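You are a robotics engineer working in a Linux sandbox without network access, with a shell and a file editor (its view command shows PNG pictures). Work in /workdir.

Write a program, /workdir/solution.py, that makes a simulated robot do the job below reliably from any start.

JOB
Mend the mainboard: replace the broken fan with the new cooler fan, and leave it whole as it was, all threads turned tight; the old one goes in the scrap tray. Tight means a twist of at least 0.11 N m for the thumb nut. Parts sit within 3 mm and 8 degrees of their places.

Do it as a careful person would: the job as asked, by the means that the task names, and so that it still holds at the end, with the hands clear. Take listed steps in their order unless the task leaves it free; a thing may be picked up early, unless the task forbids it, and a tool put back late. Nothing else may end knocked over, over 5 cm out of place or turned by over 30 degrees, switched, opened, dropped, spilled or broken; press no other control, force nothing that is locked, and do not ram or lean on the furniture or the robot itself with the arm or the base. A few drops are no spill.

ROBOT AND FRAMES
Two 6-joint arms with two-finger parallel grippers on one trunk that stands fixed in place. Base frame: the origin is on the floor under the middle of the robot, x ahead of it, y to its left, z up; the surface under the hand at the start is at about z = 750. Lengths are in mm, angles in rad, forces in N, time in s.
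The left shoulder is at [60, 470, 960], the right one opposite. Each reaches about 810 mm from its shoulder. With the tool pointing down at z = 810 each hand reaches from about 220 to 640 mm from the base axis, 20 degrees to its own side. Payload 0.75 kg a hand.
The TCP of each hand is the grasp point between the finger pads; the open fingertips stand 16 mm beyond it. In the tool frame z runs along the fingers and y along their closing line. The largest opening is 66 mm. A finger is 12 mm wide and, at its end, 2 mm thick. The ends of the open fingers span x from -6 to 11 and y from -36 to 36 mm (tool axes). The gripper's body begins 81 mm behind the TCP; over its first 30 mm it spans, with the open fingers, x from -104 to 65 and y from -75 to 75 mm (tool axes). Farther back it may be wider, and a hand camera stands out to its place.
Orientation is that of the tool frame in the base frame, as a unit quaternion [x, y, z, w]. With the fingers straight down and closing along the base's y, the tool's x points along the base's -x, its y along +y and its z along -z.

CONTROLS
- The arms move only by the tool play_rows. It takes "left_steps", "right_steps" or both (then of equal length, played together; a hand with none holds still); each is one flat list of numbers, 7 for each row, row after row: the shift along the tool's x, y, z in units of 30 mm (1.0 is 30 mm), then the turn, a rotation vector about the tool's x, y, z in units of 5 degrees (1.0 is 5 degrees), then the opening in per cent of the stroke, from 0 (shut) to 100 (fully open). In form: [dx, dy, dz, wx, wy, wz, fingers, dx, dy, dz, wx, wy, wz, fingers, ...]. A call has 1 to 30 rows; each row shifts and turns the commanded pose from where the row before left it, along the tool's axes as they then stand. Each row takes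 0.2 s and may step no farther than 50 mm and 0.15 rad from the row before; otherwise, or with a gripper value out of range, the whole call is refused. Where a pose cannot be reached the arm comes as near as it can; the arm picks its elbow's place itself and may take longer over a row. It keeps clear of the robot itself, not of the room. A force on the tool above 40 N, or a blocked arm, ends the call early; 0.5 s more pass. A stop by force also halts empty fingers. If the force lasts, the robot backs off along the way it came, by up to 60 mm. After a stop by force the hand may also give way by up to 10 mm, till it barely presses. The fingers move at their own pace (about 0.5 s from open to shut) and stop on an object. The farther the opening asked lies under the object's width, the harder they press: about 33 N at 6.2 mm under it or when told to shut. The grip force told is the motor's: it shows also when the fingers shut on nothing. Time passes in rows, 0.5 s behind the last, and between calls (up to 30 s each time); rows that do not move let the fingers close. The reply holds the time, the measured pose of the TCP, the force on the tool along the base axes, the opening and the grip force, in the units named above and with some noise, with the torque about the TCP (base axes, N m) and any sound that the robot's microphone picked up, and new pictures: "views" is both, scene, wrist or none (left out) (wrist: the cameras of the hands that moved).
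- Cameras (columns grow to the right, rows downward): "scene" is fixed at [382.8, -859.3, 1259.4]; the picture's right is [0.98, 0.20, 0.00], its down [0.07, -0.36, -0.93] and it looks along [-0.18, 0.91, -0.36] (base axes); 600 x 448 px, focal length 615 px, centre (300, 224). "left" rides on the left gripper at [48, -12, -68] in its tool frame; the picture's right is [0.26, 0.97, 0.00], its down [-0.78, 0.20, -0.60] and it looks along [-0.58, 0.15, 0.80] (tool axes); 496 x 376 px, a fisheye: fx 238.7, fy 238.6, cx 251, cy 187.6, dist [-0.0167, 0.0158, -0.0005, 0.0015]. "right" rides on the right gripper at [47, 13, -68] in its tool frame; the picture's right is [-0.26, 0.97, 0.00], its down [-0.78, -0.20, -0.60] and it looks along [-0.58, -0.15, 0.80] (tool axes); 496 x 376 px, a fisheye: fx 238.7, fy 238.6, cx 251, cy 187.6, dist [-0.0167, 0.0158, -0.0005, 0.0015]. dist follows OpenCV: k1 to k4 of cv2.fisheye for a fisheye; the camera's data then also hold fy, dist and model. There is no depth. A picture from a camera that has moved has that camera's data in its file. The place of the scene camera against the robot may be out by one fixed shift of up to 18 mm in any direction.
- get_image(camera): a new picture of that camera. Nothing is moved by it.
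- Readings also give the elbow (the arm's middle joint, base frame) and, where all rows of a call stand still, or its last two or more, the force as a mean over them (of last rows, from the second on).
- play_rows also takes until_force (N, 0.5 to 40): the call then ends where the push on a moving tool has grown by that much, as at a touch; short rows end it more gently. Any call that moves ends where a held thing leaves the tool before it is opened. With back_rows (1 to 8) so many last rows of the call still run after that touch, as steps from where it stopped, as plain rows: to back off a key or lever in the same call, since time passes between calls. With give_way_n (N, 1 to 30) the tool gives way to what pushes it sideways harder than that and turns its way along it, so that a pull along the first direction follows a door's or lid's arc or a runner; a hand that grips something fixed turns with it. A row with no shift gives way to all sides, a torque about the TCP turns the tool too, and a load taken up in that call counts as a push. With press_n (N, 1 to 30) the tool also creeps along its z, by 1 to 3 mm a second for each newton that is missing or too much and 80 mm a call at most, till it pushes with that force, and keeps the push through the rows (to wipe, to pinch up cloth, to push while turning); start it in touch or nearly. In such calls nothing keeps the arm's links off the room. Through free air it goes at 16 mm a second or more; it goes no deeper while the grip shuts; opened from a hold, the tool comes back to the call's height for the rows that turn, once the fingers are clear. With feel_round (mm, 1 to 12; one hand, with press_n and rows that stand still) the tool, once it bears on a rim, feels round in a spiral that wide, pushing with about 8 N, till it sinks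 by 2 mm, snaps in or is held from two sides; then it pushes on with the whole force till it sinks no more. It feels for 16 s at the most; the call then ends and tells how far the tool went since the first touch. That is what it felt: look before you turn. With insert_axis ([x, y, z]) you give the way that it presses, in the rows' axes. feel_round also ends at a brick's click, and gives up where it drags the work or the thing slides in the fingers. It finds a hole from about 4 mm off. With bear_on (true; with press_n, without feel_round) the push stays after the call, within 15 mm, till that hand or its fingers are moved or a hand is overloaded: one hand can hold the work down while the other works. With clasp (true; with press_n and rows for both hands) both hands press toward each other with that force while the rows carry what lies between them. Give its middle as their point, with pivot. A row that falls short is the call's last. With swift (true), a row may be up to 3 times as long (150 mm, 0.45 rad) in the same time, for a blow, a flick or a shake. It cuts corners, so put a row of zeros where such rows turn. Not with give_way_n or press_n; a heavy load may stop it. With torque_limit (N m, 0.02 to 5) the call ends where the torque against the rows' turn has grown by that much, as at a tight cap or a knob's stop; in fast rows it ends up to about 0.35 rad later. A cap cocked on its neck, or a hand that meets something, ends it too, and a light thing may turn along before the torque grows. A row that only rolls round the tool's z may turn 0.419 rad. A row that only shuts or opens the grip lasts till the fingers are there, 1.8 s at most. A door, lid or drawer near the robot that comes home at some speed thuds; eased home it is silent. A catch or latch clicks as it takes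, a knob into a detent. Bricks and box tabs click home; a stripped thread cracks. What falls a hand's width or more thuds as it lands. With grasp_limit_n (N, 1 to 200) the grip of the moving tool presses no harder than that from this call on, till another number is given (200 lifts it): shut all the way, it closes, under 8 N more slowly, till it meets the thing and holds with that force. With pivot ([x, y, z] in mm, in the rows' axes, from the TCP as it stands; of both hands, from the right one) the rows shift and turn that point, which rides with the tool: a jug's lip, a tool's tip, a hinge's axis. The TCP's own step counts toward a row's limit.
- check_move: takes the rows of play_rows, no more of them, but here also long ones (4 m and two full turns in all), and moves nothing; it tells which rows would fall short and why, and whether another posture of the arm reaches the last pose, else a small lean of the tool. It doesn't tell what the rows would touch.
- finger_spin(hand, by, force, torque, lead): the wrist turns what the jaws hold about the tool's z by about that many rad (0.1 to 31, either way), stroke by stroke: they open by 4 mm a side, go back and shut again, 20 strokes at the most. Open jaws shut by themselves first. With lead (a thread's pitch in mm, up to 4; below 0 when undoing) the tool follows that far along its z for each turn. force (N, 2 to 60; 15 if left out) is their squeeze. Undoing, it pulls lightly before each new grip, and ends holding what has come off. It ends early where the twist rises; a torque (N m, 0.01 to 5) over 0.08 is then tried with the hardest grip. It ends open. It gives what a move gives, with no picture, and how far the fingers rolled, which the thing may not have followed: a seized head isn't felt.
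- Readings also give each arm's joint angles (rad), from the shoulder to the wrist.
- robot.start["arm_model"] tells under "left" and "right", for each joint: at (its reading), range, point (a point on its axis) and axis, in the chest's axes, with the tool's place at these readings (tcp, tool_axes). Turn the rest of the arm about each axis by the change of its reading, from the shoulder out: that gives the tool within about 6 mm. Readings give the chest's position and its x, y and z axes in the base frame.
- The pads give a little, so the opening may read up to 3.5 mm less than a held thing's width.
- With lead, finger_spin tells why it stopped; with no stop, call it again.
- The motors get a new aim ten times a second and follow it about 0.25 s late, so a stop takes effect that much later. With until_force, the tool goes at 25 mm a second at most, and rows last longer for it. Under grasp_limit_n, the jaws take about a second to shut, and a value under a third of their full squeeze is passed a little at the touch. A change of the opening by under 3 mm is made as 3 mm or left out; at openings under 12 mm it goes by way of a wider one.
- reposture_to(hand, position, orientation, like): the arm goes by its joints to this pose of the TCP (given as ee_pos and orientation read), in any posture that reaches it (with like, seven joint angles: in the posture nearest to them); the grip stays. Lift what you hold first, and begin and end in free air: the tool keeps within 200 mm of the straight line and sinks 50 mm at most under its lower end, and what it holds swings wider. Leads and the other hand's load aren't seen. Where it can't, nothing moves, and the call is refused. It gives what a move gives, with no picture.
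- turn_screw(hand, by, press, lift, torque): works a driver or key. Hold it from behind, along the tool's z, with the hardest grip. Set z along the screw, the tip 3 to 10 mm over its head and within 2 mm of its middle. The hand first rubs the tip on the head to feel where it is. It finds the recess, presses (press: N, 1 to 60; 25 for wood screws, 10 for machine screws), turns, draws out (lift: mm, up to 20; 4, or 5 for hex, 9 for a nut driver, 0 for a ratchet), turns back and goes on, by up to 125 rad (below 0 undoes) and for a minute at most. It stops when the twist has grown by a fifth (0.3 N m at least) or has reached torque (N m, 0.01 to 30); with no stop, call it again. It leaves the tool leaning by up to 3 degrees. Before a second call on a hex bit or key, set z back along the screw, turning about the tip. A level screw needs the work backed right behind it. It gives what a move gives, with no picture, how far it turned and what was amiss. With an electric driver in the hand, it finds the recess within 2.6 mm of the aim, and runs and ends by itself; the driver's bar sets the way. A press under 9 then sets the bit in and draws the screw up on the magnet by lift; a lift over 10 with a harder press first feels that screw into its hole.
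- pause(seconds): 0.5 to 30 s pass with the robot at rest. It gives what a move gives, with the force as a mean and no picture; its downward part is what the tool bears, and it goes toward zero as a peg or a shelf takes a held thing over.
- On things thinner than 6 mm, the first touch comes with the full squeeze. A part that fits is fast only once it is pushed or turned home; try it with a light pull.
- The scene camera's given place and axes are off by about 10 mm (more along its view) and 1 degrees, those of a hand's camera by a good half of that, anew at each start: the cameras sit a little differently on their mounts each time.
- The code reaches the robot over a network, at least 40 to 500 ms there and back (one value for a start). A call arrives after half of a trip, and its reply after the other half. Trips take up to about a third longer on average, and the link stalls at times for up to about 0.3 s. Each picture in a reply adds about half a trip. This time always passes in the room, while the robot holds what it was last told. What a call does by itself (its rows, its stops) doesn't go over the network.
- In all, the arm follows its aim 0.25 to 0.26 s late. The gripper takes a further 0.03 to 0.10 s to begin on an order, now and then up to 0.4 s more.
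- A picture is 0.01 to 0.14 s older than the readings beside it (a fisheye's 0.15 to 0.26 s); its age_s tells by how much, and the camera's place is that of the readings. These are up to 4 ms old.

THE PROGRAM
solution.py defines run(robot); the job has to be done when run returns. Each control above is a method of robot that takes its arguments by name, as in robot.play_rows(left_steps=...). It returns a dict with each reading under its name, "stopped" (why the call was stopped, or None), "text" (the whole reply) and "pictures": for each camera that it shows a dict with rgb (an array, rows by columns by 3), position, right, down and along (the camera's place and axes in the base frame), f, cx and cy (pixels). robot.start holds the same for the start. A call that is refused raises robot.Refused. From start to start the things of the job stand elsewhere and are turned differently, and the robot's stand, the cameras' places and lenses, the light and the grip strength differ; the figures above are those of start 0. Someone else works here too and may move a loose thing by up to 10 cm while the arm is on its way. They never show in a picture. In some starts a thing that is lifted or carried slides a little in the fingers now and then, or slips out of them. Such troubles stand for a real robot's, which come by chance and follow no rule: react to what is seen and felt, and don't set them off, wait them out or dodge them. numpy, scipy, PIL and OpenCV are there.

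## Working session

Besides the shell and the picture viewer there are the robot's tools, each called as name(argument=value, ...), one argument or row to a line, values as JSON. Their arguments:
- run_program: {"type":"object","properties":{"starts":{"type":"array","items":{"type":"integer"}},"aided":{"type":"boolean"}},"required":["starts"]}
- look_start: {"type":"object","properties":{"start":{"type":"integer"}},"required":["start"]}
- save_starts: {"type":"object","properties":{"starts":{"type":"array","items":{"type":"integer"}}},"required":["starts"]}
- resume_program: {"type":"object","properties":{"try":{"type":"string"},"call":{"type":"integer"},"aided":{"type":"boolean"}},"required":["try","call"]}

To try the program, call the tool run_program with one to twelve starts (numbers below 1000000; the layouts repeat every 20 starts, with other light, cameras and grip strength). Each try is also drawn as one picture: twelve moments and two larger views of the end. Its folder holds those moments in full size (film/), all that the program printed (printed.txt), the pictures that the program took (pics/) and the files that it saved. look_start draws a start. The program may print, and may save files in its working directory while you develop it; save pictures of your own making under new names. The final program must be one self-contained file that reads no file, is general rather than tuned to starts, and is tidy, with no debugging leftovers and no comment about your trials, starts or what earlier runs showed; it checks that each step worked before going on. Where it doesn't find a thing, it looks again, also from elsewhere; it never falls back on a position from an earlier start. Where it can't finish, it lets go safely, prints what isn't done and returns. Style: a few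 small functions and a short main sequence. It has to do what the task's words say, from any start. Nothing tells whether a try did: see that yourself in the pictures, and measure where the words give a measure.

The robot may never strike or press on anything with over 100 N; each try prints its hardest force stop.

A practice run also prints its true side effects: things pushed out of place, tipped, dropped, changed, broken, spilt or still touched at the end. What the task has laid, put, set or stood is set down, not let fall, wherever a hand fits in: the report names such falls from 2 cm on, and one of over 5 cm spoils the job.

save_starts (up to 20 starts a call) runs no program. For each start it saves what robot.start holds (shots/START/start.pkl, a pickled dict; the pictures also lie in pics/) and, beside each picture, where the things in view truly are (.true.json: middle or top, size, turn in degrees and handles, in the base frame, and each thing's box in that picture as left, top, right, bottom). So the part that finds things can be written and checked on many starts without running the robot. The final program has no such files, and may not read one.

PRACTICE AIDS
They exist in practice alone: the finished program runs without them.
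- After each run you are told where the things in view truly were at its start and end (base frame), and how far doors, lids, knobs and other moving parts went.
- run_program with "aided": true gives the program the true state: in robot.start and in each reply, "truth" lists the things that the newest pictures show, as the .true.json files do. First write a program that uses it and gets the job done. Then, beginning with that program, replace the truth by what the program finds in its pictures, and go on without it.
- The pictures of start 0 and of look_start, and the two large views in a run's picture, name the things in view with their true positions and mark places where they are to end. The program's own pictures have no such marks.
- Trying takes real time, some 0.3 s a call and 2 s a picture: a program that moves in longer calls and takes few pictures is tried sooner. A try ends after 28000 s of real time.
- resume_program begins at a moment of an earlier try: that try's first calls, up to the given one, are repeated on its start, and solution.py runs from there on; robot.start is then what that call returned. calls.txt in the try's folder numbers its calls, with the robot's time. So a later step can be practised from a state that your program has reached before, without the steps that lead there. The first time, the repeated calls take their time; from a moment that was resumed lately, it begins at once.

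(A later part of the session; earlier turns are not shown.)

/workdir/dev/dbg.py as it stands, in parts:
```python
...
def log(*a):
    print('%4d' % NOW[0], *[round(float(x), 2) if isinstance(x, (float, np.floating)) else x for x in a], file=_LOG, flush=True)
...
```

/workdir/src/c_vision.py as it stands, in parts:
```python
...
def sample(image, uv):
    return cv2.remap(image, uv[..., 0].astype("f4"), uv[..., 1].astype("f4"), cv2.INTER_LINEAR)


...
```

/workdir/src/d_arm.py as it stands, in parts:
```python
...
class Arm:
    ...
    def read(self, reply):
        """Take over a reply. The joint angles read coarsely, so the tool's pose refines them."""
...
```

```bash
cd /workdir && cat src/g_*.py src/h_*.py; cat build.py dev/ed.py dev/dbg.py dev/rep.py
```

```text
# ---------------------------------------------------------------- taking and setting down

def see_load(arm, view, depth=2.0):
    """Measure how the part sits in the fingers; its depth in them is known to within `depth`."""
    part = arm.load
    spread = [3, 3, depth, .01, .04, 1e-4] if part.round else [3, 3, depth, .02, .1, .03]
    seen = fit_part(view, part, view.tool @ arm.held, spread, tries=30)
    if seen is None:
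        raise Mishap(f"the {part.name} does not sit well in the fingers")
    arm.held = inv(view.tool) @ seen


def shut_on(arm, part, place):
    """Shut the fingers on a part that stands at this place."""
    held = inv(arm.tool) @ place
    arm.jaws(0)
    log('shut', part.name, arm.width, arm.reply[arm.side + '_grip_force'], 'call', CALLS[0])
    if not arm.grips(part):
        raise Mishap(f"the fingers missed the {part.name}")
    arm.load, arm.held = part, pose((0, -held[1, 3], 0)) @ held


def take_from_bench(bench, arm, part, grip):
    bench.use(arm).opening = part.opening
    for height, leeway in ((CLEAR - (part.place @ grip)[2, 3], 22), (35, 10)):
        before = part.place
        arm.travel(raised(before @ grip, height))
        if not bench.see_part(arm.look(), part, 120) or apart(before, part.place) > leeway:
            raise Mishap(f"the {part.name} is not where it was")
    arm.settle(part.place @ grip, 1, 10)
    shut_on(arm, part, part.place)
    arm.move(raised(arm.tool, 35), 10)
    see_load(arm, arm.look())


def over_seat(bench, arm, part):
    """Bring the hand over a part's seat and measure the board from there."""
    arm.travel(raised(bench.board @ part.seat @ part.grip(), CLEAR - TABLE - TIP - 3 - part.seat[2, 3]))
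    view = arm.look()
    if arm.load:
        see_load(arm, view)
    bench.see_board(arm, view)
    return view


def take_from_stack(bench, arm, part, refuge):
    """Draw a part off its studs; `refuge` is where it is to be set down."""
    bench.use(arm).opening = part.opening
    over_seat(bench, arm, part)
    if part.threaded:
        place = unscrew(bench, arm, part)
    else:
        place = bench.board @ part.seat
        arm.settle(place @ part.grip(), .8, 10)
    shut_on(arm, part, place)
    part.seated, part.place = False, refuge
    arm.move(arm.tool @ arm.held @ pose((0, 0, bench.board[2, 3] + STUD_TOP + 10 - place[2, 3])) @ inv(arm.held), 4)
    view = arm.look()
    see_load(arm, view)
    bench.see_board(arm, view)


def set_down(bench, arm, place):
    """Lower the held part till it stands at this place, let go and see that it is there."""
    part = arm.load
    arm.travel(raised(place @ inv(arm.held), 35))
    see_load(arm, arm.look())
    arm.settle(raised(place @ inv(arm.held), 9), 2, 10)
    arm.touch_down(20)
    standing = levelled(arm.tool @ arm.held)
    log('down', part.name, show(inv(place) @ standing), arm.reply[arm.side + '_contact_force'])
    if standing[2, 3] > place[2, 3] + 6:
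        raise Mishap(f"something lies under the {part.name}")
    part.place = standing
    arm.let_go(part.opening)
    arm.move(raised(arm.tool, 38), 10)
    if not bench.see_part(arm.look(), part, 10):
        raise Mishap(f"the {part.name} is not where it was set down")


def shift(bench, part, wish, suits):
    """Move a part to a bare place near `wish` that suits, with whichever hand can."""
    for arm in (bench.right, bench.left):
        if part.seated:
            grips = [part.grip()] * (arm is bench.right)
        else:
            grips = list(bench.grips(arm, part, part.place))
        for place in bench.free_places(arm, part, wish) if grips else ():
            grip = next((grip for grip in grips if bench.works(arm, part, place, grip)), None)
            if grip is not None and suits(place):
                log('shift', part.name, arm.side, show(place), show(grip))
                if part.seated:
                    take_from_stack(bench, arm, part, place)
                else:
                    take_from_bench(bench, arm, part, grip)
                return set_down(bench, arm, place)
    raise Trouble(f"there is no way to move the {part.name} to a free place")


# ---------------------------------------------------------------- studs and threads

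ROLL = 2.75  # half a stroke of the wrist, rad
RISE = 4.6  # how high a nut stands over its seat when it has left the thread
TWIST = .11  # N m that count as tight


def foot_height(bench, arm):
    return (inv(bench.board) @ arm.tool @ arm.held)[2, 3]


def on_studs(bench, arm, height, aside=(0, 0)):
    """The tool's pose that puts the held part in line with its seat, its foot at this height."""
    return bench.board @ upright(*arm.load.seat[:2, 3] + aside, height) @ inv(arm.held)


def line_up(bench, arm, height, depth=2.0):
    """Hold the part in line with its studs, by a new look at both."""
    arm.settle(on_studs(bench, arm, height + 1.5), 1.5, 6)
    view = arm.look()
    see_load(arm, view, depth)
    bench.see_board(arm, view)
    arm.settle(on_studs(bench, arm, height), .7, 6)


def slide_on(bench, arm, part):
    """Lower the held part over its studs onto its seat, feeling past every catch."""
    seat, height = part.seat[2, 3], STUD_TOP
    for attempt in range(6):
        line_up(bench, arm, height + 2)
        caught = 0
        while caught < 5:
            before = min(foot_height(bench, arm), STUD_TOP)
            if caught:
                aside = .25 * caught * np.array([np.cos(2.4 * caught), np.sin(2.4 * caught)])
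                arm.play([arm.aim + arm.joints_for(on_studs(bench, arm, before, aside)) - arm.q] * 2)
            else:
                arm.move(on_studs(bench, arm, max(before - 6, seat - 2)), 3, touching=True)
            height = foot_height(bench, arm)
            log('  slide', caught, show(inv(bench.board @ part.seat) @ arm.tool @ arm.held), arm.reply[arm.side + '_contact_force'])
            if height < seat + 1.5 + attempt:
                return
            caught = 0 if height < before - 2 else caught + 1
    raise Mishap(f"the {part.name} does not go onto its studs")


def start_nut(bench, arm):
    """Set the held nut into the lead of its thread. A touch beside the bore tells how deep it sits in the fingers."""
    arm.settle(on_studs(bench, arm, STUD_TOP + 3, (0, 3.5)), 1, 6)
    arm.move(on_studs(bench, arm, STUD_TOP - 4, (0, 3.5)), 2, touching=True)
    error = STUD_TOP - foot_height(bench, arm)
    log('  touch', error, arm.reply[arm.side + '_contact_force'])
    arm.held = arm.held @ pose((0, 0, error))
    for attempt in range(12):
        line_up(bench, arm, STUD_TOP + 1.5, .1)
        aside = .2 * np.sqrt(attempt) * np.array([np.cos(2.4 * attempt), np.sin(2.4 * attempt)])
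        arm.move(on_studs(bench, arm, STUD_TOP - 5, aside), 2, touching=True)
        log('  peck', show(inv(bench.board @ arm.load.seat) @ arm.tool @ arm.held), arm.reply[arm.side + '_contact_force'])
        if foot_height(bench, arm) < STUD_TOP - 1.7:
            return
    raise Mishap("the thumb nut does not go onto its stud")


def round_nut(bench, arm, nut, roll):
    """With the wrist turned to `roll`, centre the open fingers round a nut on its stud. Returns its height over its seat."""
    arm.play([arm.eased(roll)], [nut.opening])
    view = arm.look()
    bench.see_board(arm, view)
    seat = bench.board @ nut.seat
    seen = fit_part(view, nut, raised(seat, RISE / 2), [.3, .3, 3, .005, .005, 1e-4], tries=8)
    if seen is None:
        raise Mishap("the thumb nut is not on its stud")
    height = (inv(seat) @ seen)[2, 3]
    goal = raised(seat, np.clip(height, 0, RISE)) @ nut.grip()
    arm.settle(goal @ pose(turn=(0, 0, yaw_of(inv(goal) @ arm.tool))), 1, 10)
    log('nut at', height)
    return height


def unscrew(bench, arm, nut):
    """Turn a nut off its thread, and leave the open fingers round it. Returns its place."""
    spare = 3  # strokes to go on with once it is seen to be nearly off
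    for _ in range(16):
        spare -= round_nut(bench, arm, nut, ROLL) > RISE - 1.3
        aim = arm.eased()
        arm.play([aim, aim, np.r_[aim[:5], -ROLL]], [nut.opening, 0, 0])
        arm.jaws(nut.opening)
        if not spare:
            round_nut(bench, arm, nut, 0.0)
            place = raised(bench.board @ nut.seat, RISE)
            return place @ pose(turn=(0, 0, yaw_of(inv(place @ nut.grip()) @ arm.tool) * -1))
    raise Trouble("a thumb nut does not come off")


def tighten(bench, arm, nut):
    """Turn a nut down its thread until it takes the full twist."""
    for _ in range(16):
        height = round_nut(bench, arm, nut, -ROLL)
        arm.jaws(0)
        step, twists = (2 * ROLL if height > 2.5 else .5), np.zeros(12)
        while arm.aim[5] < ROLL - .05 and not tight(twists):
            arm.play([arm.eased(min(arm.aim[5] + step, ROLL))] * 3)
            twists = np.r_[twists, arm.reply[arm.side + "_ft_torque"][2]]
            log('  twist', arm.q[5], twists[-1], 9 * (arm.aim - arm.q)[5], arm.width)
            step = .12 if twists[-2:].mean() > .09 else .5
        arm.let_go(nut.opening)
        if tight(twists) and height < 2.5:
            return
    raise Trouble("a thumb nut does not get tight")


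def tight(twists):
    """Whether the last readings show the full twist, or as much of it as the pads will pass on."""
    return twists[-3:].mean() > TWIST + .11 or twists[-10:].mean() > TWIST + .06


# ---------------------------------------------------------------- the job

def parking(bench):
    return apply(bench.board, (-10, -160, 0))[:2]


def lay_aside(bench, part):
    """Take a part off the stack and lay it on the bench."""
    bench.find_part(part)
    if part.seated:
        shift(bench, part, parking(bench), lambda place: True)


def scrap(bench, part):
    """Put a part in the scrap tray, handing it over on the bench if need be."""
    def grip_for_tray(place):
        goal = upright(*bench.tray[:2, 3], bench.board[2, 3] + TRAY_FLOOR, yaw_of(place))
        grips = bench.grips(arm, part, place)
        return next((grip for grip in grips if bench.works(arm, part, goal, grip)), None)

    arm = bench.left
    bench.find_tray()
    bench.find_part(part)
    if not part.seated and apart(part.place, bench.tray) < 45:
        return
    if part.seated or grip_for_tray(part.place) is None:
        shift(bench, part, MIDDLE, lambda place: grip_for_tray(place) is not None)
    take_from_bench(bench, arm, part, grip_for_tray(part.place))
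    floor = bench.board[2, 3] + TRAY_FLOOR
    arm.travel(upright(*bench.tray[:2, 3], CLEAR - TIP, yaw_of(part.place)) @ inv(arm.held))
    view = arm.look()
    bench.tray = search_tray(view, bench.tray[:2, 3], [apply(view.tool @ arm.held, part.body)])
    if bench.tray is None:
        raise Mishap("the scrap tray is not where it was")
    set_down(bench, arm, upright(*bench.tray[:2, 3], floor, yaw_of(part.place)))


def put_on(bench, part):
    """Put a part on its seat, handing it over on the bench if need be."""
    def handy(place):
        return bench.works(arm, part, place, part.grip())

    arm = bench.right
    bench.find_part(part)
    if not part.seated:
        if not handy(part.place):
            shift(bench, part, MIDDLE if part.place[1, 3] > -100 else parking(bench), handy)
        take_from_bench(bench, arm, part, part.grip())
        over_seat(bench, arm, part)
        if part.threaded:
            start_nut(bench, arm)
        else:
            slide_on(bench, arm, part)
        part.seated = True
        arm.let_go(part.opening)
    if part.threaded:
        tighten(bench, arm, part)
    check_seat(bench, arm, part)


def check_seat(bench, arm, part):
    arm.move(raised(arm.tool, CLEAR - arm.tool[2, 3]), 10)
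    view = over_seat(bench, arm, part)
    seat = bench.board @ part.seat
    seen = fit_part(view, part, seat, [.5, .5, 3, .005, .005, 1e-4] if part.round else [.5, .5, 3, .05, .05, .02], 8)
    log('seat', part.name, None if seen is None else show(inv(seat) @ seen))
    if seen is None or apart(seen, seat) > 2.5 or seen[2, 3] > seat[2, 3] + 3:
        raise Trouble(f"the {part.name} does not sit on its seat")


def recover(bench):
    """After a mishap: empty the hands, take them up, and make sure of the board."""
    for arm in (bench.left, bench.right):
        part = arm.load
        if part and not arm.grips(part):
            arm.load, part.found = None, False
            part.place = upright(*arm.tool[:2, 3], bench.board[2, 3], yaw_of(arm.tool @ arm.held))
            log('dropped', part.name, show(arm.tool))
        if not arm.load:
            arm.let_go(min(max(arm.width + 12, 30), STROKE))
        if arm.tool[2, 3] < CLEAR - 8:
            arm.move(raised(arm.tool, CLEAR - arm.tool[2, 3]), 6)
        if arm.load:
            set_down(bench, arm, part.place)
    if bench.board is None:
        bench.board = find_board(bench.use(bench.right))[1]


def persist(step, bench, part):
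    """Do a step, beginning it again after each mishap."""
    for attempt in range(10):
        try:
            if attempt:
                recover(bench)
            checkpoint(bench, step, part)
            return step(bench, part)
        except Mishap as mishap:
            print(f"Trying again: {mishap}.")
            log('MISHAP', mishap, 'call', CALLS[0])
    raise Trouble(f"too many mishaps with the {part.name}")


def steps_of(bench):
    steps = [(lay_aside, part) for part in bench.covers[::-1]] + [(scrap, bench.old_fan)]
    return steps + [(put_on, part) for part in (bench.new_fan, *bench.covers)]


def leave(bench):
    """Empty the hands and take them out of the way."""
    for attempt in range(3):
        try:
            if attempt or bench.left.load or bench.right.load:
                recover(bench)
            for arm in (bench.left, bench.right):
                bench.use(arm)
            return
        except (Mishap, Trouble) as mishap:
            print(f"While clearing the hands: {mishap}.")


def run(robot):
    bench = Bench(robot)
    steps = steps_of(bench)
    try:
        bench.get_ready()
        bench.find_part(bench.new_fan)
        while steps:
            persist(steps[0][0], bench, steps[0][1])
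            steps.pop(0)
        print("The fan is replaced and both thumb nuts are tight.")
    except (Trouble, Mishap, robot.Refused) as trouble:
        log('TROUBLE', trouble)
        print(f"Stopped: {trouble}. Not done:", ", ".join(f"{step.__name__} {part.name}" for step, part in steps))
    leave(bench)
import sys,glob,re
final='--final' in sys.argv
parts=sorted(glob.glob('/workdir/src/[a-y]_*.py'))
s=''.join(open(p).read() for p in parts)
if final:
    s=''.join(l for l in s.splitlines(True) if not re.match(r'\s*(log|checkpoint)\(',l))
for extra in sys.argv[1:]:
    if not extra.startswith('--'): s+='\n'+open(extra).read()
open('/workdir/solution.py','w').write(s.rstrip()+'\n')
compile(s,'solution.py','exec');print(len(s.splitlines()),'lines')
def sub(p,a,b):
    p='/workdir/src/'+p; s=open(p).read(); assert s.count(a)==1,(p,a,s.count(a)); open(p,'w').write(s.replace(a,b))
def cut(p,a,b,new):
    p='/workdir/src/'+p; s=open(p).read(); i=s.index(a); j=s.index(b,i) if b else len(s); open(p,'w').write(s[:i]+new+s[j:])
import pickle, time, os, sys
np.set_printoptions(precision=2, suppress=True, linewidth=200)
_LOG = open('log.txt', 'w'); CALLS = [0]; NOW = [0.]; SHOTS = []
def show(T): return np.r_[T[:3, 3], np.degrees(turn_of(T))]
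def log(*a):
    print('%4d' % NOW[0], *[round(float(x), 2) if isinstance(x, (float, np.floating)) else x for x in a], file=_LOG, flush=True)
def truth(reply, *names):
    return [(t['name'], t.get('centre', t.get('top')), t.get('yaw'), t.get('tilt')) for t in reply.get('truth', []) if not names or any(n in t['name'] for n in names)]
def words(r):
    return ' | '.join(l for l in r['text'].splitlines() if not l.startswith(('left_', 'right_', 'chest', 't:', 'truth', 'left joints', 'right joints')))[:600]
def checkpoint(bench, step, part):
    log('=====', step.__name__, part.name, 'call', CALLS[0])
    keep = [(A, A.__dict__.pop('robot'), A.__dict__.pop('reply')) for A in (bench.left, bench.right)]
    plain = lambda o: {k: v for k, v in o.__dict__.items() if k != 'load'}
    parts = [bench.old_fan, bench.new_fan, *bench.covers]
    pickle.dump(dict(left=plain(bench.left), right=plain(bench.right), board=bench.board, tray=bench.tray, parts=[(p.seated, p.place, p.found) for p in parts], step=step.__name__, part=parts.index(part), t=NOW[0]), open('cp%04d.pkl' % CALLS[0], 'wb'))
    for A, r, reply in keep: A.robot, A.reply = r, reply
_read, _look, _run = Arm.read, Arm.look, run
def read(self, reply):
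    if reply is not self.robot.start:
        CALLS[0] += 1; NOW[0] = reply['t']
        if words(reply): log('WORDS', words(reply))
    return _read(self, reply)
def look(self):
    v = _look(self)
    fr = sys._getframe(1)
    SHOTS.append(dict(tag=fr.f_code.co_name + '<' + fr.f_back.f_code.co_name, call=CALLS[0], side=self.side, pic={k: x for k, x in v.lens.items() if k != 'rgb'}, tool=v.tool, mount=self.mount, width=self.width, truth=self.reply.get('truth'), load=self.load and self.load.name, held=self.held))
    log('look', SHOTS[-1]['tag'], CALLS[0])
    return v
Arm.read, Arm.look = read, look
def run(robot):
    try: _run(robot)
    finally: pickle.dump(SHOTS, open('shots.pkl', 'wb'))
def restore(robot):
    import glob, re
    first = robot.start
    best = None
    for path in open('/workdir/dev/resume.txt').read().split():
        d = pickle.load(open(path, 'rb'))
        if abs(d['t'] - first['t']) < 3 and norm((d['right']['aim'] - np.array(first['right_joint angles'])[JOINTS])) < .08: break
    else: raise Exception('no checkpoint')
    n = re.search(r'start(\d+)', path).group(1)
    class Shim:
        start = pickle.load(open(f'/workdir/shots/{n}/start.pkl', 'rb'))
    bench = Bench(Shim)
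    CALLS[0] = int(re.search(r'cp(\d+)', path).group(1))
    for A in (bench.left, bench.right):
        A.__dict__.update(d[A.side]); A.robot = robot; _read(A, first)
    bench.board, bench.tray = d['board'], d['tray']
    parts = [bench.old_fan, bench.new_fan, *bench.covers]
    for p, s in zip(parts, d['parts']): p.seated, p.place, p.found = s
    return bench, d['step'], parts[d['part']]
def run(robot):
    try:
        if 'arm_model' in robot.start: _run(robot)
        else:
            bench, name, part = restore(robot)
            todo = steps_of(bench)
            i = [k for k, (s, p) in enumerate(todo) if s.__name__ == name and p is part][0]
            for step, part in todo[i:i + int(os.environ.get('NSTEPS', open('/workdir/dev/nsteps.txt').read()))]: persist(step, bench, part)
    finally: pickle.dump(SHOTS, open('shots.pkl', 'wb'))
import sys,re,glob,numpy as np
for d in sorted(sum([glob.glob('/workdir/runs/'+a+'*') for a in sys.argv[1:]],[])):
    L=open(d+'/log.txt').read().splitlines();print('---',d.split('/')[-1],L[-1][:5]);tag='';first=False;out=[]
    slides=0;lo={};step=''
    for l in L:
        w=l.split()
        if w[1]=='look': tag=w[2];first=True;call=w[3]
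        if w[1]=='=====': step=' '.join(w[2:-2])
        if w[1] in('MISHAP','WORDS','dropped','TROUBLE'): out.append(l[:150])
        m=re.match(r'\s*\d+\s+fit (\D+) (\S+) (\S+) (\d+) (.*)',l)
        if m:
            if m[5]!='None':
                x=np.array(m[5].strip('[]').split(),float);lo[m[1]]=min(lo.get(m[1],1),float(m[3]))
                if (abs(x[:3]).max()>3 or abs(x[3:]).max()>4): out.append(f'{w[0]} big {tag} {call} {m[1]} {m[3]} {x}')
            else: out.append(f'{w[0]} nofit {tag} {call} {m[1]}')
        if w[1]=='slide' and w[2]!='0' and int(w[2])>=3: out.append(f'{w[0]} caught {step} {l[5:90]}')
        if w[1]=='settled' and w[2]=='11':
            x=np.array(l[l.index('[')+1:-1].split(),float)
            if np.linalg.norm(x)>1.6: out.append(l)
    print('\n'.join(out[:40]));print({k[:8]:v for k,v in lo.items()},'pecks',sum(' peck ' in l for l in L),'lineups',sum('line_up<slide' in l for l in L),'board',min(float(l.split()[2]) for l in L if l.split()[1]=='board'))
```

```bash
cd /workdir; cat dev/lib.py; cat dev/u7.py; ls runs | tail -30
```

```text
import sys,pickle,glob,os,time
exec(''.join(open(p).read() for p in sorted(glob.glob('/workdir/src/[a-y]_*.py'))))
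np.set_printoptions(precision=2,suppress=True,linewidth=200)
def show(T): return np.r_[T[:3, 3], np.degrees(turn_of(T))]
def log(*a): pass
def shots(run): return pickle.load(open(f'/workdir/runs/{run}/shots.pkl','rb'))
def view(s): return View(s['pic'],s['tool'],s['mount'],s['width'])
def crop(v,c,h,k,marks=()):
    M=np.array([[k,0,k*(h-c[0])],[0,k,k*(h-c[1])]],float)
    im=cv2.warpAffine(v.lens['rgb'],M,(2*h*k,2*h*k),flags=cv2.INTER_CUBIC)
    for uv,col in marks:
        for u in uv: cv2.circle(im,tuple(np.round(M@np.r_[u,1]).astype(int).tolist()),1,col,-1)
    return im
def sheet(ims,cols,out='/workdir/v/z.png'):
    ims=list(ims)+[ims[0]*0]*(-len(ims)%cols)
    cv2.imwrite(out,np.vstack([np.hstack(ims[i:i+cols]) for i in range(0,len(ims),cols)])[...,::-1])
def label(im,t): cv2.putText(im,t,(3,14),0,.45,(255,0,255),1);return im
from PIL import Image
def shots(run):
    ss=pickle.load(open(f'/workdir/runs/{run}/shots.pkl','rb'))
    fs=sorted([f for f in glob.glob(f'/workdir/runs/{run}/pics/*.png') if not os.path.basename(f).startswith('000_')],key=lambda f:int(os.path.basename(f).split('_')[0]))
    if ss and 'rgb' not in ss[0]['pic']:
        if len(fs)!=len(ss): print('count',len(fs),len(ss))
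        for s,f in zip(ss[::-1],fs[::-1]): s['file']=f
    return ss
def view(s):
    pic=dict(s['pic'])
    if 'rgb' not in pic: pic['rgb']=np.array(Image.open(s['file']).convert('RGB'))
    return View(pic,s['tool'],s['mount'],s['width'])
def tr(s,name): return [t for t in s['truth'] or [] if t['name']==name]
exec(open('/workdir/dev/lib.py').read())
from scipy.ndimage import map_coordinates
D=pickle.load(open('/tmp/D.pkl','rb'))
def pts(g,w):
    a0,a1,b0,b1,c1,ya0,ya1=g
    E=np.vstack([np.linspace((a0,ya0,16),(a1,ya1,-4),9)[1:],np.linspace((a0,0,16),(b0,0,16),7)[1:-1],np.linspace((b0,0,16),(c1,0,-4),9)[1:]])
    return np.vstack([(E+(0,w/2,0))*(1,s,1) for s in(1,-1)])
def res(d,g,x):
    v=View.__new__(View);v.lens=d['lens'];v.to_camera=inv(pose(x[:3])@d['mount']@pose(turn=x[3:]))
    uv=v.pixels(pts(g,d['w']));return map_coordinates(d['f'],(uv[:,::-1]*3+1).T,order=1)
sp=np.array([1.2,1.2,2,.004,.004,.004])
g=np.array([7,14,-3,0,-10,1,7.]);X=np.zeros((len(D),6))
n=len(res(D[0],g,X[0]))+6
S=np.zeros((n*len(D),7+6*len(D)));S[:,:7]=1
for i in range(len(D)): S[n*i:n*i+n,7+6*i:13+6*i]=1
def F(p): return np.hstack([np.r_[res(d,p[:7],x*sp)/.5,x] for d,x in zip(D,p[7:].reshape(-1,6))])
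r=least_squares(F,np.r_[g,X.ravel()],jac_sparsity=S,loss='soft_l1',f_scale=1.5,diff_step=None,max_nfev=80)
g=r.x[:7];X=r.x[7:].reshape(-1,6)*sp;print(g)
for d,x in zip(D,X): print(d['run'],d['side'],x[:3],np.degrees(x[3:]),round(res(d,g,x).std(),2),d['thr'])
print(np.mean([res(d,g,x) for d,x in zip(D,X) if d['side']=='right'],0))
008_start0
009_start0
010_start0
011_start0
012_start0
013_start0
013_start21
013_start25
015_start0
016_start0
017_start0
018_start0
019_start0
019_start1
019_start2
019_start3
019_start4
019_start5
020_start10
020_start11
020_start12
020_start13
020_start14
020_start15
020_start16
020_start17
020_start6
020_start7
020_start8
020_start9
```

View /workdir/start0/pics/000_scene.png

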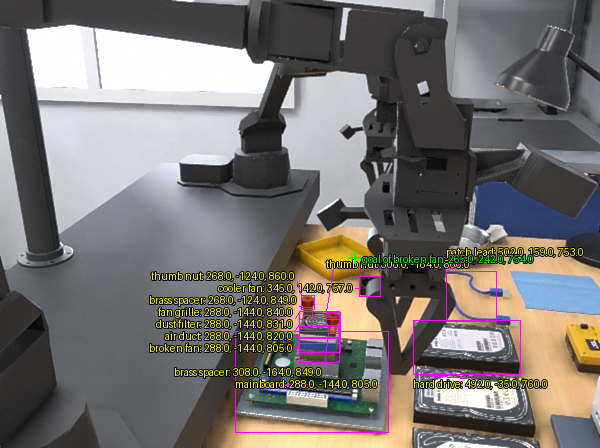

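```bash
cd /workdir && cat dev/u6.py; cat dev/ctx.sh; cat dev/u4.py; grep -n "twist" runs/020_start17/log.txt | head -80
```

```text
exec(open('/workdir/dev/lib.py').read())
from scipy.ndimage import map_coordinates, distance_transform_edt
from scipy.sparse import lil_matrix
D=[]
for d in sorted(glob.glob('/workdir/runs/019*')+glob.glob('/workdir/runs/020*')):
    run=os.path.basename(d);al=shots(run)
    for side in('right','left'):
        ss=[s for s in al if s['side']==side and 'calibrate' in s['tag']]
        later=[s for s in al if s['side']==side and 'calibrate' not in s['tag'] and 'find_board' not in s['tag']]
        if not later: continue
        vs=[view(s) for s in ss];g=np.max([v.image for v in vs],(0,3))
        g=cv2.resize(g,None,fx=3,fy=3,interpolation=cv2.INTER_CUBIC)
        thr=np.percentile(g[300:900,300:1200],[10,70]);dark=g<thr.mean()*.9
        f=(distance_transform_edt(~dark)-distance_transform_edt(dark));f=(f-.5*np.sign(f))/3
        D.append(dict(run=run,side=side,f=f.astype('f4'),mount=later[0]['mount'],lens={k:v for k,v in ss[0]['pic'].items()},w=np.median([s['width'] for s in ss]),thr=thr))
pickle.dump(D,open('/tmp/D.pkl','wb'))
#!/bin/bash
# ctx.sh run pattern before after
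grep -B${3:-8} -A${4:-3} -E "$2" /workdir/runs/$1/log.txt | grep -v " hue " | cut -c1-170
exec(open('/workdir/dev/lib.py').read())
nm={'grille':'fan grille','spacer':'brass spacer'}
for run in sorted(os.path.basename(d) for a in sys.argv[1:] for d in glob.glob(f'/workdir/runs/{a}*')):
    prev=None;out=[];n=0
    for s in shots(run):
        if not s['load']: prev=None;continue
        ts=tr(s,nm.get(s['load'],s['load']))
        if not ts: continue
        t=min(ts,key=lambda t:norm(np.array(t['centre'])-s['tool'][:3,3]))
        rel=np.array(t['centre'])-s['tool'][:3,3]
        if prev is not None and prev[0]==s['load']:
            n+=1
            if abs(rel[2]-prev[1][2])>2.4 or abs(t.get('tilt',0)-prev[2])>3: out.append(f"{s['call']} {s['tag']} {s['load']} dz {rel[2]-prev[1][2]:.1f} tilt {prev[2]}>{t.get('tilt',0)}")
        prev=(s['load'],rel,t.get('tilt',0))
    print(run,n,out)
print(t)
702:1147   twist 2.75 0.02 0.0 16.5
709:1160   twist 2.74 0.07 0.05 16.7
716:1175   twist 2.75 -0.01 0.04 16.5
723:1188   twist 2.75 0.05 0.01 16.7
730:1197   twist -2.23 0.01 -0.06 16.5
731:1199   twist -1.74 0.12 0.01 16.5
732:1200   twist -1.24 0.06 0.0 16.5
733:1202   twist -0.74 0.04 0.0 16.5
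734:1203   twist -0.25 0.1 0.06 16.5
735:1205   twist 0.26 0.06 0.02 16.5
736:1206   twist 0.75 0.05 0.08 16.5
737:1208   twist 1.25 -0.01 0.05 16.5
738:1209   twist 1.75 0.06 0.04 16.5
739:1211   twist 2.26 -0.02 -0.03 16.5
740:1213   twist 2.74 0.09 0.05 16.5
747:1223   twist -2.25 0.04 0.02 16.7
748:1224   twist -1.75 -0.01 -0.02 16.7
749:1225   twist -1.25 0.0 0.04 16.7
750:1227   twist -0.75 -0.01 0.01 16.7
751:1228   twist -0.25 0.02 0.01 16.7
752:1230   twist 0.25 0.07 0.03 16.7
753:1231   twist 0.75 0.03 0.02 16.7
754:1233   twist 1.24 0.04 0.06 16.7
755:1234   twist 1.74 0.0 0.06 16.7
756:1236   twist 2.25 0.03 0.04 16.7
757:1237   twist 2.74 0.11 0.09 16.7
764:1255   twist -2.24 0.02 0.02 16.5
765:1257   twist -1.75 0.04 0.06 16.5
766:1258   twist -1.24 -0.03 -0.0 16.5
767:1260   twist -0.74 0.0 -0.03 16.5
768:1261   twist -0.25 0.03 0.04 16.5
769:1263   twist 0.25 -0.01 0.05 16.5
770:1264   twist 0.75 -0.01 0.04 16.5
771:1266   twist 1.26 -0.03 0.01 16.5
772:1267   twist 1.75 0.04 0.09 16.5
773:1269   twist 2.25 0.1 0.1 16.5
774:1270   twist 2.73 0.2 0.22 16.5
781:1280   twist -2.29 0.24 0.3 16.5
782:1282   twist -2.16 0.24 0.24 16.5
783:1283   twist -2.03 0.08 0.13 16.5
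784:1284   twist -1.91 0.14 0.11 16.1
785:1286   twist -1.8 0.24 0.23 16.1
786:1287   twist -1.67 0.07 0.11 15.6
787:1288   twist -1.55 0.04 0.09 14.6
788:1290   twist -1.05 0.05 0.14 8.7
798:1305   twist -2.26 0.14 0.2 16.3
799:1307   twist -1.76 0.18 0.21 16.1
800:1308   twist -1.63 0.14 0.12 15.6
801:1310   twist -1.5 0.08 0.09 14.8
802:1311   twist -1.39 0.08 0.11 14.1
803:1312   twist -0.89 0.16 0.12 8.7
804:1314   twist -0.77 0.06 0.13 7.4
805:1315   twist -0.64 -0.02 0.03 4.0
823:1330   twist -2.26 0.11 0.25 16.3
825:1332   twist -1.75 0.06 0.16 13.9
827:1333   twist -1.25 0.05 0.17 6.8
848:1352   twist -2.25 0.16 0.18 16.3
850:1354   twist -1.74 0.08 0.1 13.9
870:1371   twist -2.24 0.15 0.19 16.3
872:1372   twist -1.73 0.11 0.12 14.1
874:1373   twist -1.64 0.34 0.41 14.1
876:1375   twist -1.48 0.06 0.05 11.2
878:1376   twist -1.39 0.32 0.32 10.6
958:1437   twist 2.71 0.03 0.08 16.7
971:1449   twist 2.75 0.0 -0.0 16.5
985:1463   twist 2.74 -0.01 0.09 16.7
998:1475   twist 2.74 0.01 0.09 16.5
1011:1487   twist 2.74 -0.06 0.05 16.7
1025:1498   twist -2.25 0.01 0.07 16.7
1027:1500   twist -1.75 -0.06 0.07 16.7
1029:1501   twist -1.25 -0.01 0.09 16.5
1031:1503   twist -0.75 -0.04 0.07 16.5
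1033:1504   twist -0.25 -0.03 0.07 16.5
1035:1506   twist 0.25 -0.02 0.07 16.5
1037:1507   twist 0.75 0.02 0.09 16.5
1039:1509   twist 1.24 0.06 0.14 16.5
1041:1510   twist 1.75 0.02 0.12 16.5
1043:1512   twist 2.24 0.04 0.14 16.5
1045:1513   twist 2.74 0.02 0.08 16.5
1058:1523   twist -2.26 0.06 0.08 16.7
```

```bash
cd /workdir && cat > dev/tw.py <<'E'
import sys,glob,numpy as np
for d in sorted(sum([glob.glob('/workdir/runs/'+a+'*') for a in sys.argv[1:]],[])):
    L=open(d+'/log.txt').read().splitlines();seq=[]
    def out():
        if not seq: return
        T=[s for s in seq if s!='|'];idle=np.median([t[1] for t in T[:20]]);idle2=np.median([t[2] for t in T[:20]])
        k=next((i for i,s in enumerate(seq) if s!='|' and s[1]>.15),len(seq))
        print(d.split('/')[-1],'idle %.2f %.2f'%(idle,idle2),' '.join('|' if s=='|' else '%.1f:%d/%d%s'%(s[0],100*s[1],100*s[2],'' if s[3]>16.2 else '(%.1f)'%s[3]) for s in seq[max(0,k-4):k+12]))
    for l in L:
        w=l.split()
        if w[1]=='=====': out();seq=[]
        if w[1]=='twist': seq.append(list(map(float,w[2:6])))
        if w[1]=='nut' and seq: seq.append('|')
    out()
E
python3 dev/tw.py 019 020
```

```text
019_start1 idle 0.03 0.04 0.8:-2/3 1.2:6/2 1.7:4/9 2.2:13/11 2.3:20/14 2.4:19/19 2.5:19/17 2.6:26/22 2.7:28/22
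019_start1 idle -0.01 0.03 -2.2:0/3 -1.8:1/6 -1.3:7/11 -0.8:12/17 -0.7:16/19 -0.6:18/16
019_start2 idle 0.02 0.00 0.2:8/9 0.7:-1/1 1.2:10/11 1.7:-1/5 2.2:18/20 2.3:18/17 2.4:16/16 2.5:20/21 2.6:18/24 2.7:24/28 | -2.3:32/36 -2.2:24/22
019_start2 idle 0.04 0.07 0.7:-1/10 1.2:5/10 1.7:4/12 2.2:6/16 2.7:24/28 | -2.3:22/30 -2.2:28/30 -2.1:30/36
019_start3 idle 0.01 -0.01 1.9:6/5 2.0:6/7 2.1:11/9 2.2:15/11 2.3:18/13 2.4:17/12 2.5:20/16 2.6:19/19
019_start3 idle 0.02 0.06 0.7:4/9 1.2:0/7 1.7:8/11 2.2:10/15 2.7:19/18 | -2.3:20/23 -2.2:25/28
019_start4 idle 0.04 -0.01 2.7:7/5 | -2.3:15/18 -2.2:14/14 -2.1:16/16 -2.0:17/16 -1.9:18/20 -1.8:17/24 -1.7:20/23 -1.6:17/17 -1.5:12/12 -1.4:12/13 -1.3:22/23 -1.2:28/25
019_start4 idle 0.04 0.05 1.7:-2/13 2.2:6/16 2.7:13/28 | -2.3:24/26 -2.2:37/33
019_start5 idle 0.02 -0.02 1.7:9/11 2.2:9/11 2.7:15/22 | -2.3:22/22 -2.2:35/32
019_start5 idle 0.01 0.03 -1.8:2/8 -1.3:8/19 -0.8:12/17 -0.7:14/20 -0.6:21/27 -0.5:22/24
020_start10 idle 0.05 0.08 2.2:6/15 2.7:0/17 | -2.3:10/14 -1.8:18/27 -1.7:22/24 -1.5:21/25 -1.4:23/19 -1.3:7/13 -1.2:25/22 -1.1:24/30 -0.9:28/30
020_start10 idle 0.03 0.11 1.2:11/17 1.4:5/18 1.8:8/25 2.3:10/27 2.7:21/28 | -2.3:22/36 -2.2:26/40 -2.1:23/42
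020_start11 idle 0.05 0.01 0.7:1/4 1.2:8/9 1.7:7/11 2.2:15/18 2.3:16/20 2.5:17/23 2.6:23/26 2.7:21/26 | -2.3:30/31 -2.1:9/4 -2.0:18/19(16.1) -1.9:2/1(15.8) -1.8:-3/2(14.8)
020_start11 idle 0.24 0.25 -2.3:30/32 -2.1:17/18 -2.0:24/25(15.9)
020_start11 idle 0.05 0.07 1.2:-1/8 1.7:12/19 2.2:12/22 2.4:7/18 2.5:16/21 2.6:18/23 2.7:16/20 | -2.3:20/32 -2.2:31/33 -2.1:32/41
020_start12 idle 0.03 -0.06 2.3:7/-4 2.8:4/-2 | -2.2:10/4 -1.8:16/16 -1.6:20/18 -1.5:26/20 -1.4:23/20
020_start12 idle 0.01 0.01 2.2:7/8 2.7:8/11 | -2.3:9/5 -1.8:28/26 -1.7:27/28 -1.5:16/11(16.2)
020_start13 idle 0.02 -0.02 0.2:3/1 0.8:3/2 1.2:-3/7 1.8:11/5 2.2:20/17 2.4:13/15 2.5:13/13 2.6:13/11 2.7:22/17 | -2.3:23/20 -2.1:26/23 -2.0:26/20
020_start13 idle 0.03 0.02 2.2:5/3 2.7:4/7 | -2.3:13/19 -1.8:20/26 -1.6:19/20 -1.5:24/25 -1.4:28/32
020_start14 idle -0.01 -0.07 2.2:14/10 2.4:12/9 2.5:14/13 2.6:14/12 2.7:19/12 | -2.3:30/20 -2.1:23/19 -2.0:16/13
020_start14 idle 0.03 0.01 0.8:-1/3 1.2:1/8 1.7:12/13 2.2:7/13 2.4:21/19 2.5:14/18 2.6:13/18 2.7:21/24 | -2.3:16/21 -1.8:9/8 -1.6:13/16(16.1) -1.5:5/8(15.8) -1.1:44/50(13.9) -0.9:10/11(11.2) -0.8:42/39(10.8)
020_start16 idle 0.04 -0.01 0.8:8/7 1.3:3/0 1.8:3/-1 2.2:15/13 2.7:22/20 | -2.3:25/25 -2.1:21/21 -2.0:14/10 -1.9:10/12 -1.8:18/14 -1.7:32/27 -1.5:21/16
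020_start16 idle 0.03 0.04 | -2.3:9/13 -1.8:13/17 -1.6:14/17 -1.6:25/28 -1.4:20/23 -1.3:23/25
020_start17 idle 0.04 0.01 0.8:-1/4 1.3:-3/1 1.8:4/9 2.2:10/10 2.7:20/22 | -2.3:24/30 -2.2:24/24 -2.0:8/13 -1.9:14/11(16.1) -1.8:24/23(16.1) -1.7:7/11(15.6) -1.6:4/9(14.6) -1.1:5/14(8.7)
020_start17 idle 0.11 0.12 -2.3:14/20 -1.8:18/21(16.1) -1.6:14/12(15.6) -1.5:8/9(14.8) -1.4:8/11(14.1) -0.9:16/12(8.7) -0.8:6/13(7.4) -0.6:-2/3(4.0)
020_start17 idle 0.06 0.17 -2.3:11/25 -1.8:6/16(13.9) -1.2:5/17(6.8)
020_start17 idle 0.12 0.14 -2.2:16/18 -1.7:8/10(13.9)
020_start17 idle 0.15 0.19 -2.2:15/19 -1.7:11/12(14.1) -1.6:34/41(14.1) -1.5:6/5(11.2) -1.4:32/32(10.6)
020_start17 idle 0.01 0.08 1.7:10/16 2.2:8/17 2.7:10/26 | -2.3:21/28 -2.2:20/33 -2.0:19/30 -1.9:14/27 -1.8:22/33 -1.7:18/36 -1.6:26/38 -1.4:21/44 -1.3:20/37
020_start6 idle 0.04 -0.01 1.4:8/8 1.9:11/7 2.0:8/11 2.1:10/13 2.6:21/18 2.7:21/23 | -2.3:27/22 -2.1:28/20 -2.0:21/14
020_start6 idle 0.04 0.06 0.8:3/6 1.2:9/10 1.7:7/16 2.2:10/23 2.7:27/30 | -2.3:28/35 -2.2:17/25 -2.0:18/22 -1.9:14/15 -1.8:22/30 -1.7:28/30 -1.6:19/18
020_start9 idle 0.01 -0.04 0.7:-1/5 1.2:3/3 1.7:4/6 2.2:12/12 2.7:19/20 | -2.3:25/32 -2.2:31/28 -2.0:16/15
020_start9 idle 0.04 0.04 1.7:6/7 2.2:8/13 2.7:11/14 | -2.3:19/21 -2.2:28/26 -2.0:24/25
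```

```bash
cd /workdir && python3 - <<'E'
import glob,numpy as np
rows=[]
for d in sorted(glob.glob('runs/019*')+glob.glob('runs/020*')):
    seq=[]
    for l in open(d+'/log.txt'):
        w=l.split()
        if w[1]=='sink': seq.append(list(map(float,w[2:5])))
        if w[1]=='down' and seq:
            rows.append((d[5:],w[2],np.array(seq)));seq=[]
import random
random.seed(1)
for d,n,s in random.sample(rows,24):
    print(d,n,' '.join('%.1f/%.0f'%(a-b,f) for a,b,f in s))
print(np.percentile([s[-1,2] for _,_,s in rows],[5,50,95,100]))
print('first lag',np.percentile([s[0,0]-s[0,1] for _,_,s in rows],[0,5,50,95,100]),'2nd',np.percentile([s[1,0]-s[1,1] for _,_,s in rows],[0,5,50,95,100]))
E
grep -h -E " touch | peck " runs/020*/log.txt | cut -c1-120 | head -50
```

```text
020_start11 broken -1.3/2 0.0/3 -1.6/2 0.4/5 2.8/8
020_start6 spacer -0.3/3 -0.7/3 0.1/5 2.6/9
020_start10 broken -1.0/2 -0.5/3 -0.6/2 -0.2/7 2.3/9
020_start13 thumb 0.7/4 -0.1/4 0.7/4 1.4/8 3.8/17
020_start11 dust -0.4/3 0.0/2 0.6/2 1.1/4 3.0/17
020_start17 spacer 0.4/2 0.5/4 0.8/3 0.7/2 2.2/10
020_start16 air -0.9/3 -0.9/3 -0.0/4 0.0/3 1.8/9 4.2/19
020_start16 cooler 3.9/2 2.9/3 2.2/5 2.2/4 2.0/5 4.6/6 7.3/10
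020_start7 spacer -0.6/3 -0.8/3 -0.5/3 0.6/9 2.8/18
020_start14 broken -0.0/2 1.9/2 0.7/2 1.8/2 3.7/4 6.3/8
020_start12 dust -1.0/2 0.8/4 0.6/4 0.8/2 2.5/10
020_start11 spacer 0.7/3 0.4/3 0.7/4 1.7/6 3.8/17
020_start17 thumb 0.6/3 1.0/3 0.9/4 2.4/13
020_start10 spacer -0.8/3 0.4/1 -0.4/3 0.3/4 2.5/12
020_start14 broken 0.2/3 0.5/4 1.8/3 3.2/9
020_start16 grille 0.1/3 0.7/4 1.1/3 1.1/5 3.2/18
020_start6 broken -0.3/2 1.1/2 -2.8/1 0.7/2 2.5/2 2.2/5 4.7/9
020_start10 thumb 0.6/3 0.3/3 -0.3/3 -0.3/2 2.1/7 4.3/15
020_start9 spacer -0.5/4 -0.8/2 -0.6/3 -0.0/2 2.5/14
020_start13 spacer 0.7/3 0.2/4 0.2/4 0.1/2 1.9/9 4.0/17
020_start12 broken 0.2/2 0.6/3 0.3/3 0.7/2 2.7/8
020_start6 dust -0.6/2 0.6/1 1.3/6 3.5/11
020_start11 spacer -0.8/3 -0.3/1 -1.0/4 1.4/8 3.8/17
020_start13 cooler 0.0/3 0.5/3 0.4/3 2.8/5 5.5/7 7.8/10
[ 8.3 13.4 24.  32.5]
first lag [-2.43  -1.433 -0.15   0.819  3.93 ] 2nd [-1.97  -0.965  0.07   1.738  2.88 ]
1050   touch -0.12 [0.8, -0.6, 15.3]
1068   peck [ 0.83  0.17  4.76  0.05 -0.03  0.19] [1.5, 2.0, 10.8]
1257   touch 0.01 [-2.2, -0.7, 10.2]
1266   peck [ 0.63  0.59  4.74  0.14 -0.11 -0.24] [3.5, 1.4, 9.8]
1166   touch -0.05 [0.0, -0.8, 15.5]
1222   touch -0.05 [-3.8, -7.3, 13.4]
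1230   peck [ 0.08 -0.08  4.18  0.11 -0.47  0.22] [-1.4, -1.1, 12.1]
1433   touch -0.56 [-1.9, -3.2, 13.9]
1448   peck [-0.64  0.41  4.56  0.11 -0.27 -0.  ] [1.7, 0.1, 8.0]
1051   touch -0.37 [-0.6, 0.6, 14.1]
1058   peck [ 0.16  0.11  4.34  0.2  -0.32 -0.2 ] [1.0, 1.3, 8.2]
1234   touch -0.23 [-2.0, -1.0, 11.2]
1242   peck [-0.27 -0.29  4.17 -0.03  0.11  0.28] [-1.8, -0.8, 8.0]
1272   touch -0.33 [-0.4, -0.3, 12.4]
1284   peck [ 0.05  0.54  4.2   0.46 -0.34  0.25] [1.6, 2.2, 12.0]
1478   touch 0.45 [0.8, 0.1, 14.9]
1488   peck [-0.77  0.35  4.64  0.09 -0.21  0.08] [1.8, 0.3, 11.4]
1272   touch 0.27 [-2.3, -2.6, 13.1]
1291   peck [-0.05 -0.13  4.67  0.24 -0.1   0.15] [-4.4, -4.5, 9.2]
1516   touch -0.37 [-0.3, -0.8, 14.5]
1527   peck [ 0.45  0.46  4.42  0.12 -0.22 -0.11] [1.1, 1.3, 11.8]
1363   touch 0.31 [-2.0, -1.1, 10.6]
1385   peck [ 0.01  0.45  4.69  0.04 -0.32 -0.6 ] [1.1, 1.9, 6.8]
1588   touch 0.14 [-1.9, -0.9, 12.5]
1598   peck [-0.16  0.23  4.54  0.13  0.24 -0.03] [-0.5, 1.5, 11.6]
1126   touch -0.2 [-0.8, -1.1, 17.8]
1135   peck [ 0.07  0.21  4.89  0.04  0.03 -0.05] [0.8, -0.4, 14.4]
1410   touch -0.69 [-1.6, -0.5, 16.1]
1423   peck [ 0.27  0.27  4.42 -0.13  0.02 -0.15] [-1.0, -1.1, 13.1]
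1074   touch 0.25 [0.2, 0.2, 8.5]
1087   peck [ 0.66  0.36  5.06  0.14 -0.15 -0.03] [1.2, 0.7, 7.4]
1264   touch -1.7 [0.6, 1.6, 14.9]
1272   peck [ 0.35 -0.    3.62 -0.07 -0.07  0.01] [2.7, 1.6, 9.1]
1469   touch 0.52 [-0.4, -0.4, 11.8]
1486   peck [ 0.44  0.74  4.71  0.07  0.18 -0.22] [-0.8, 1.8, 12.4]
1698   touch -0.77 [-6.9, -7.2, 10.0]
1711   peck [ 2.11  2.52  7.19  0.82 -0.33  0.16] [-3.9, -3.4, 13.1]
1724   peck [-0.23  0.28  4.19  0.28  0.13 -0.05] [-2.0, -2.7, 10.8]
```

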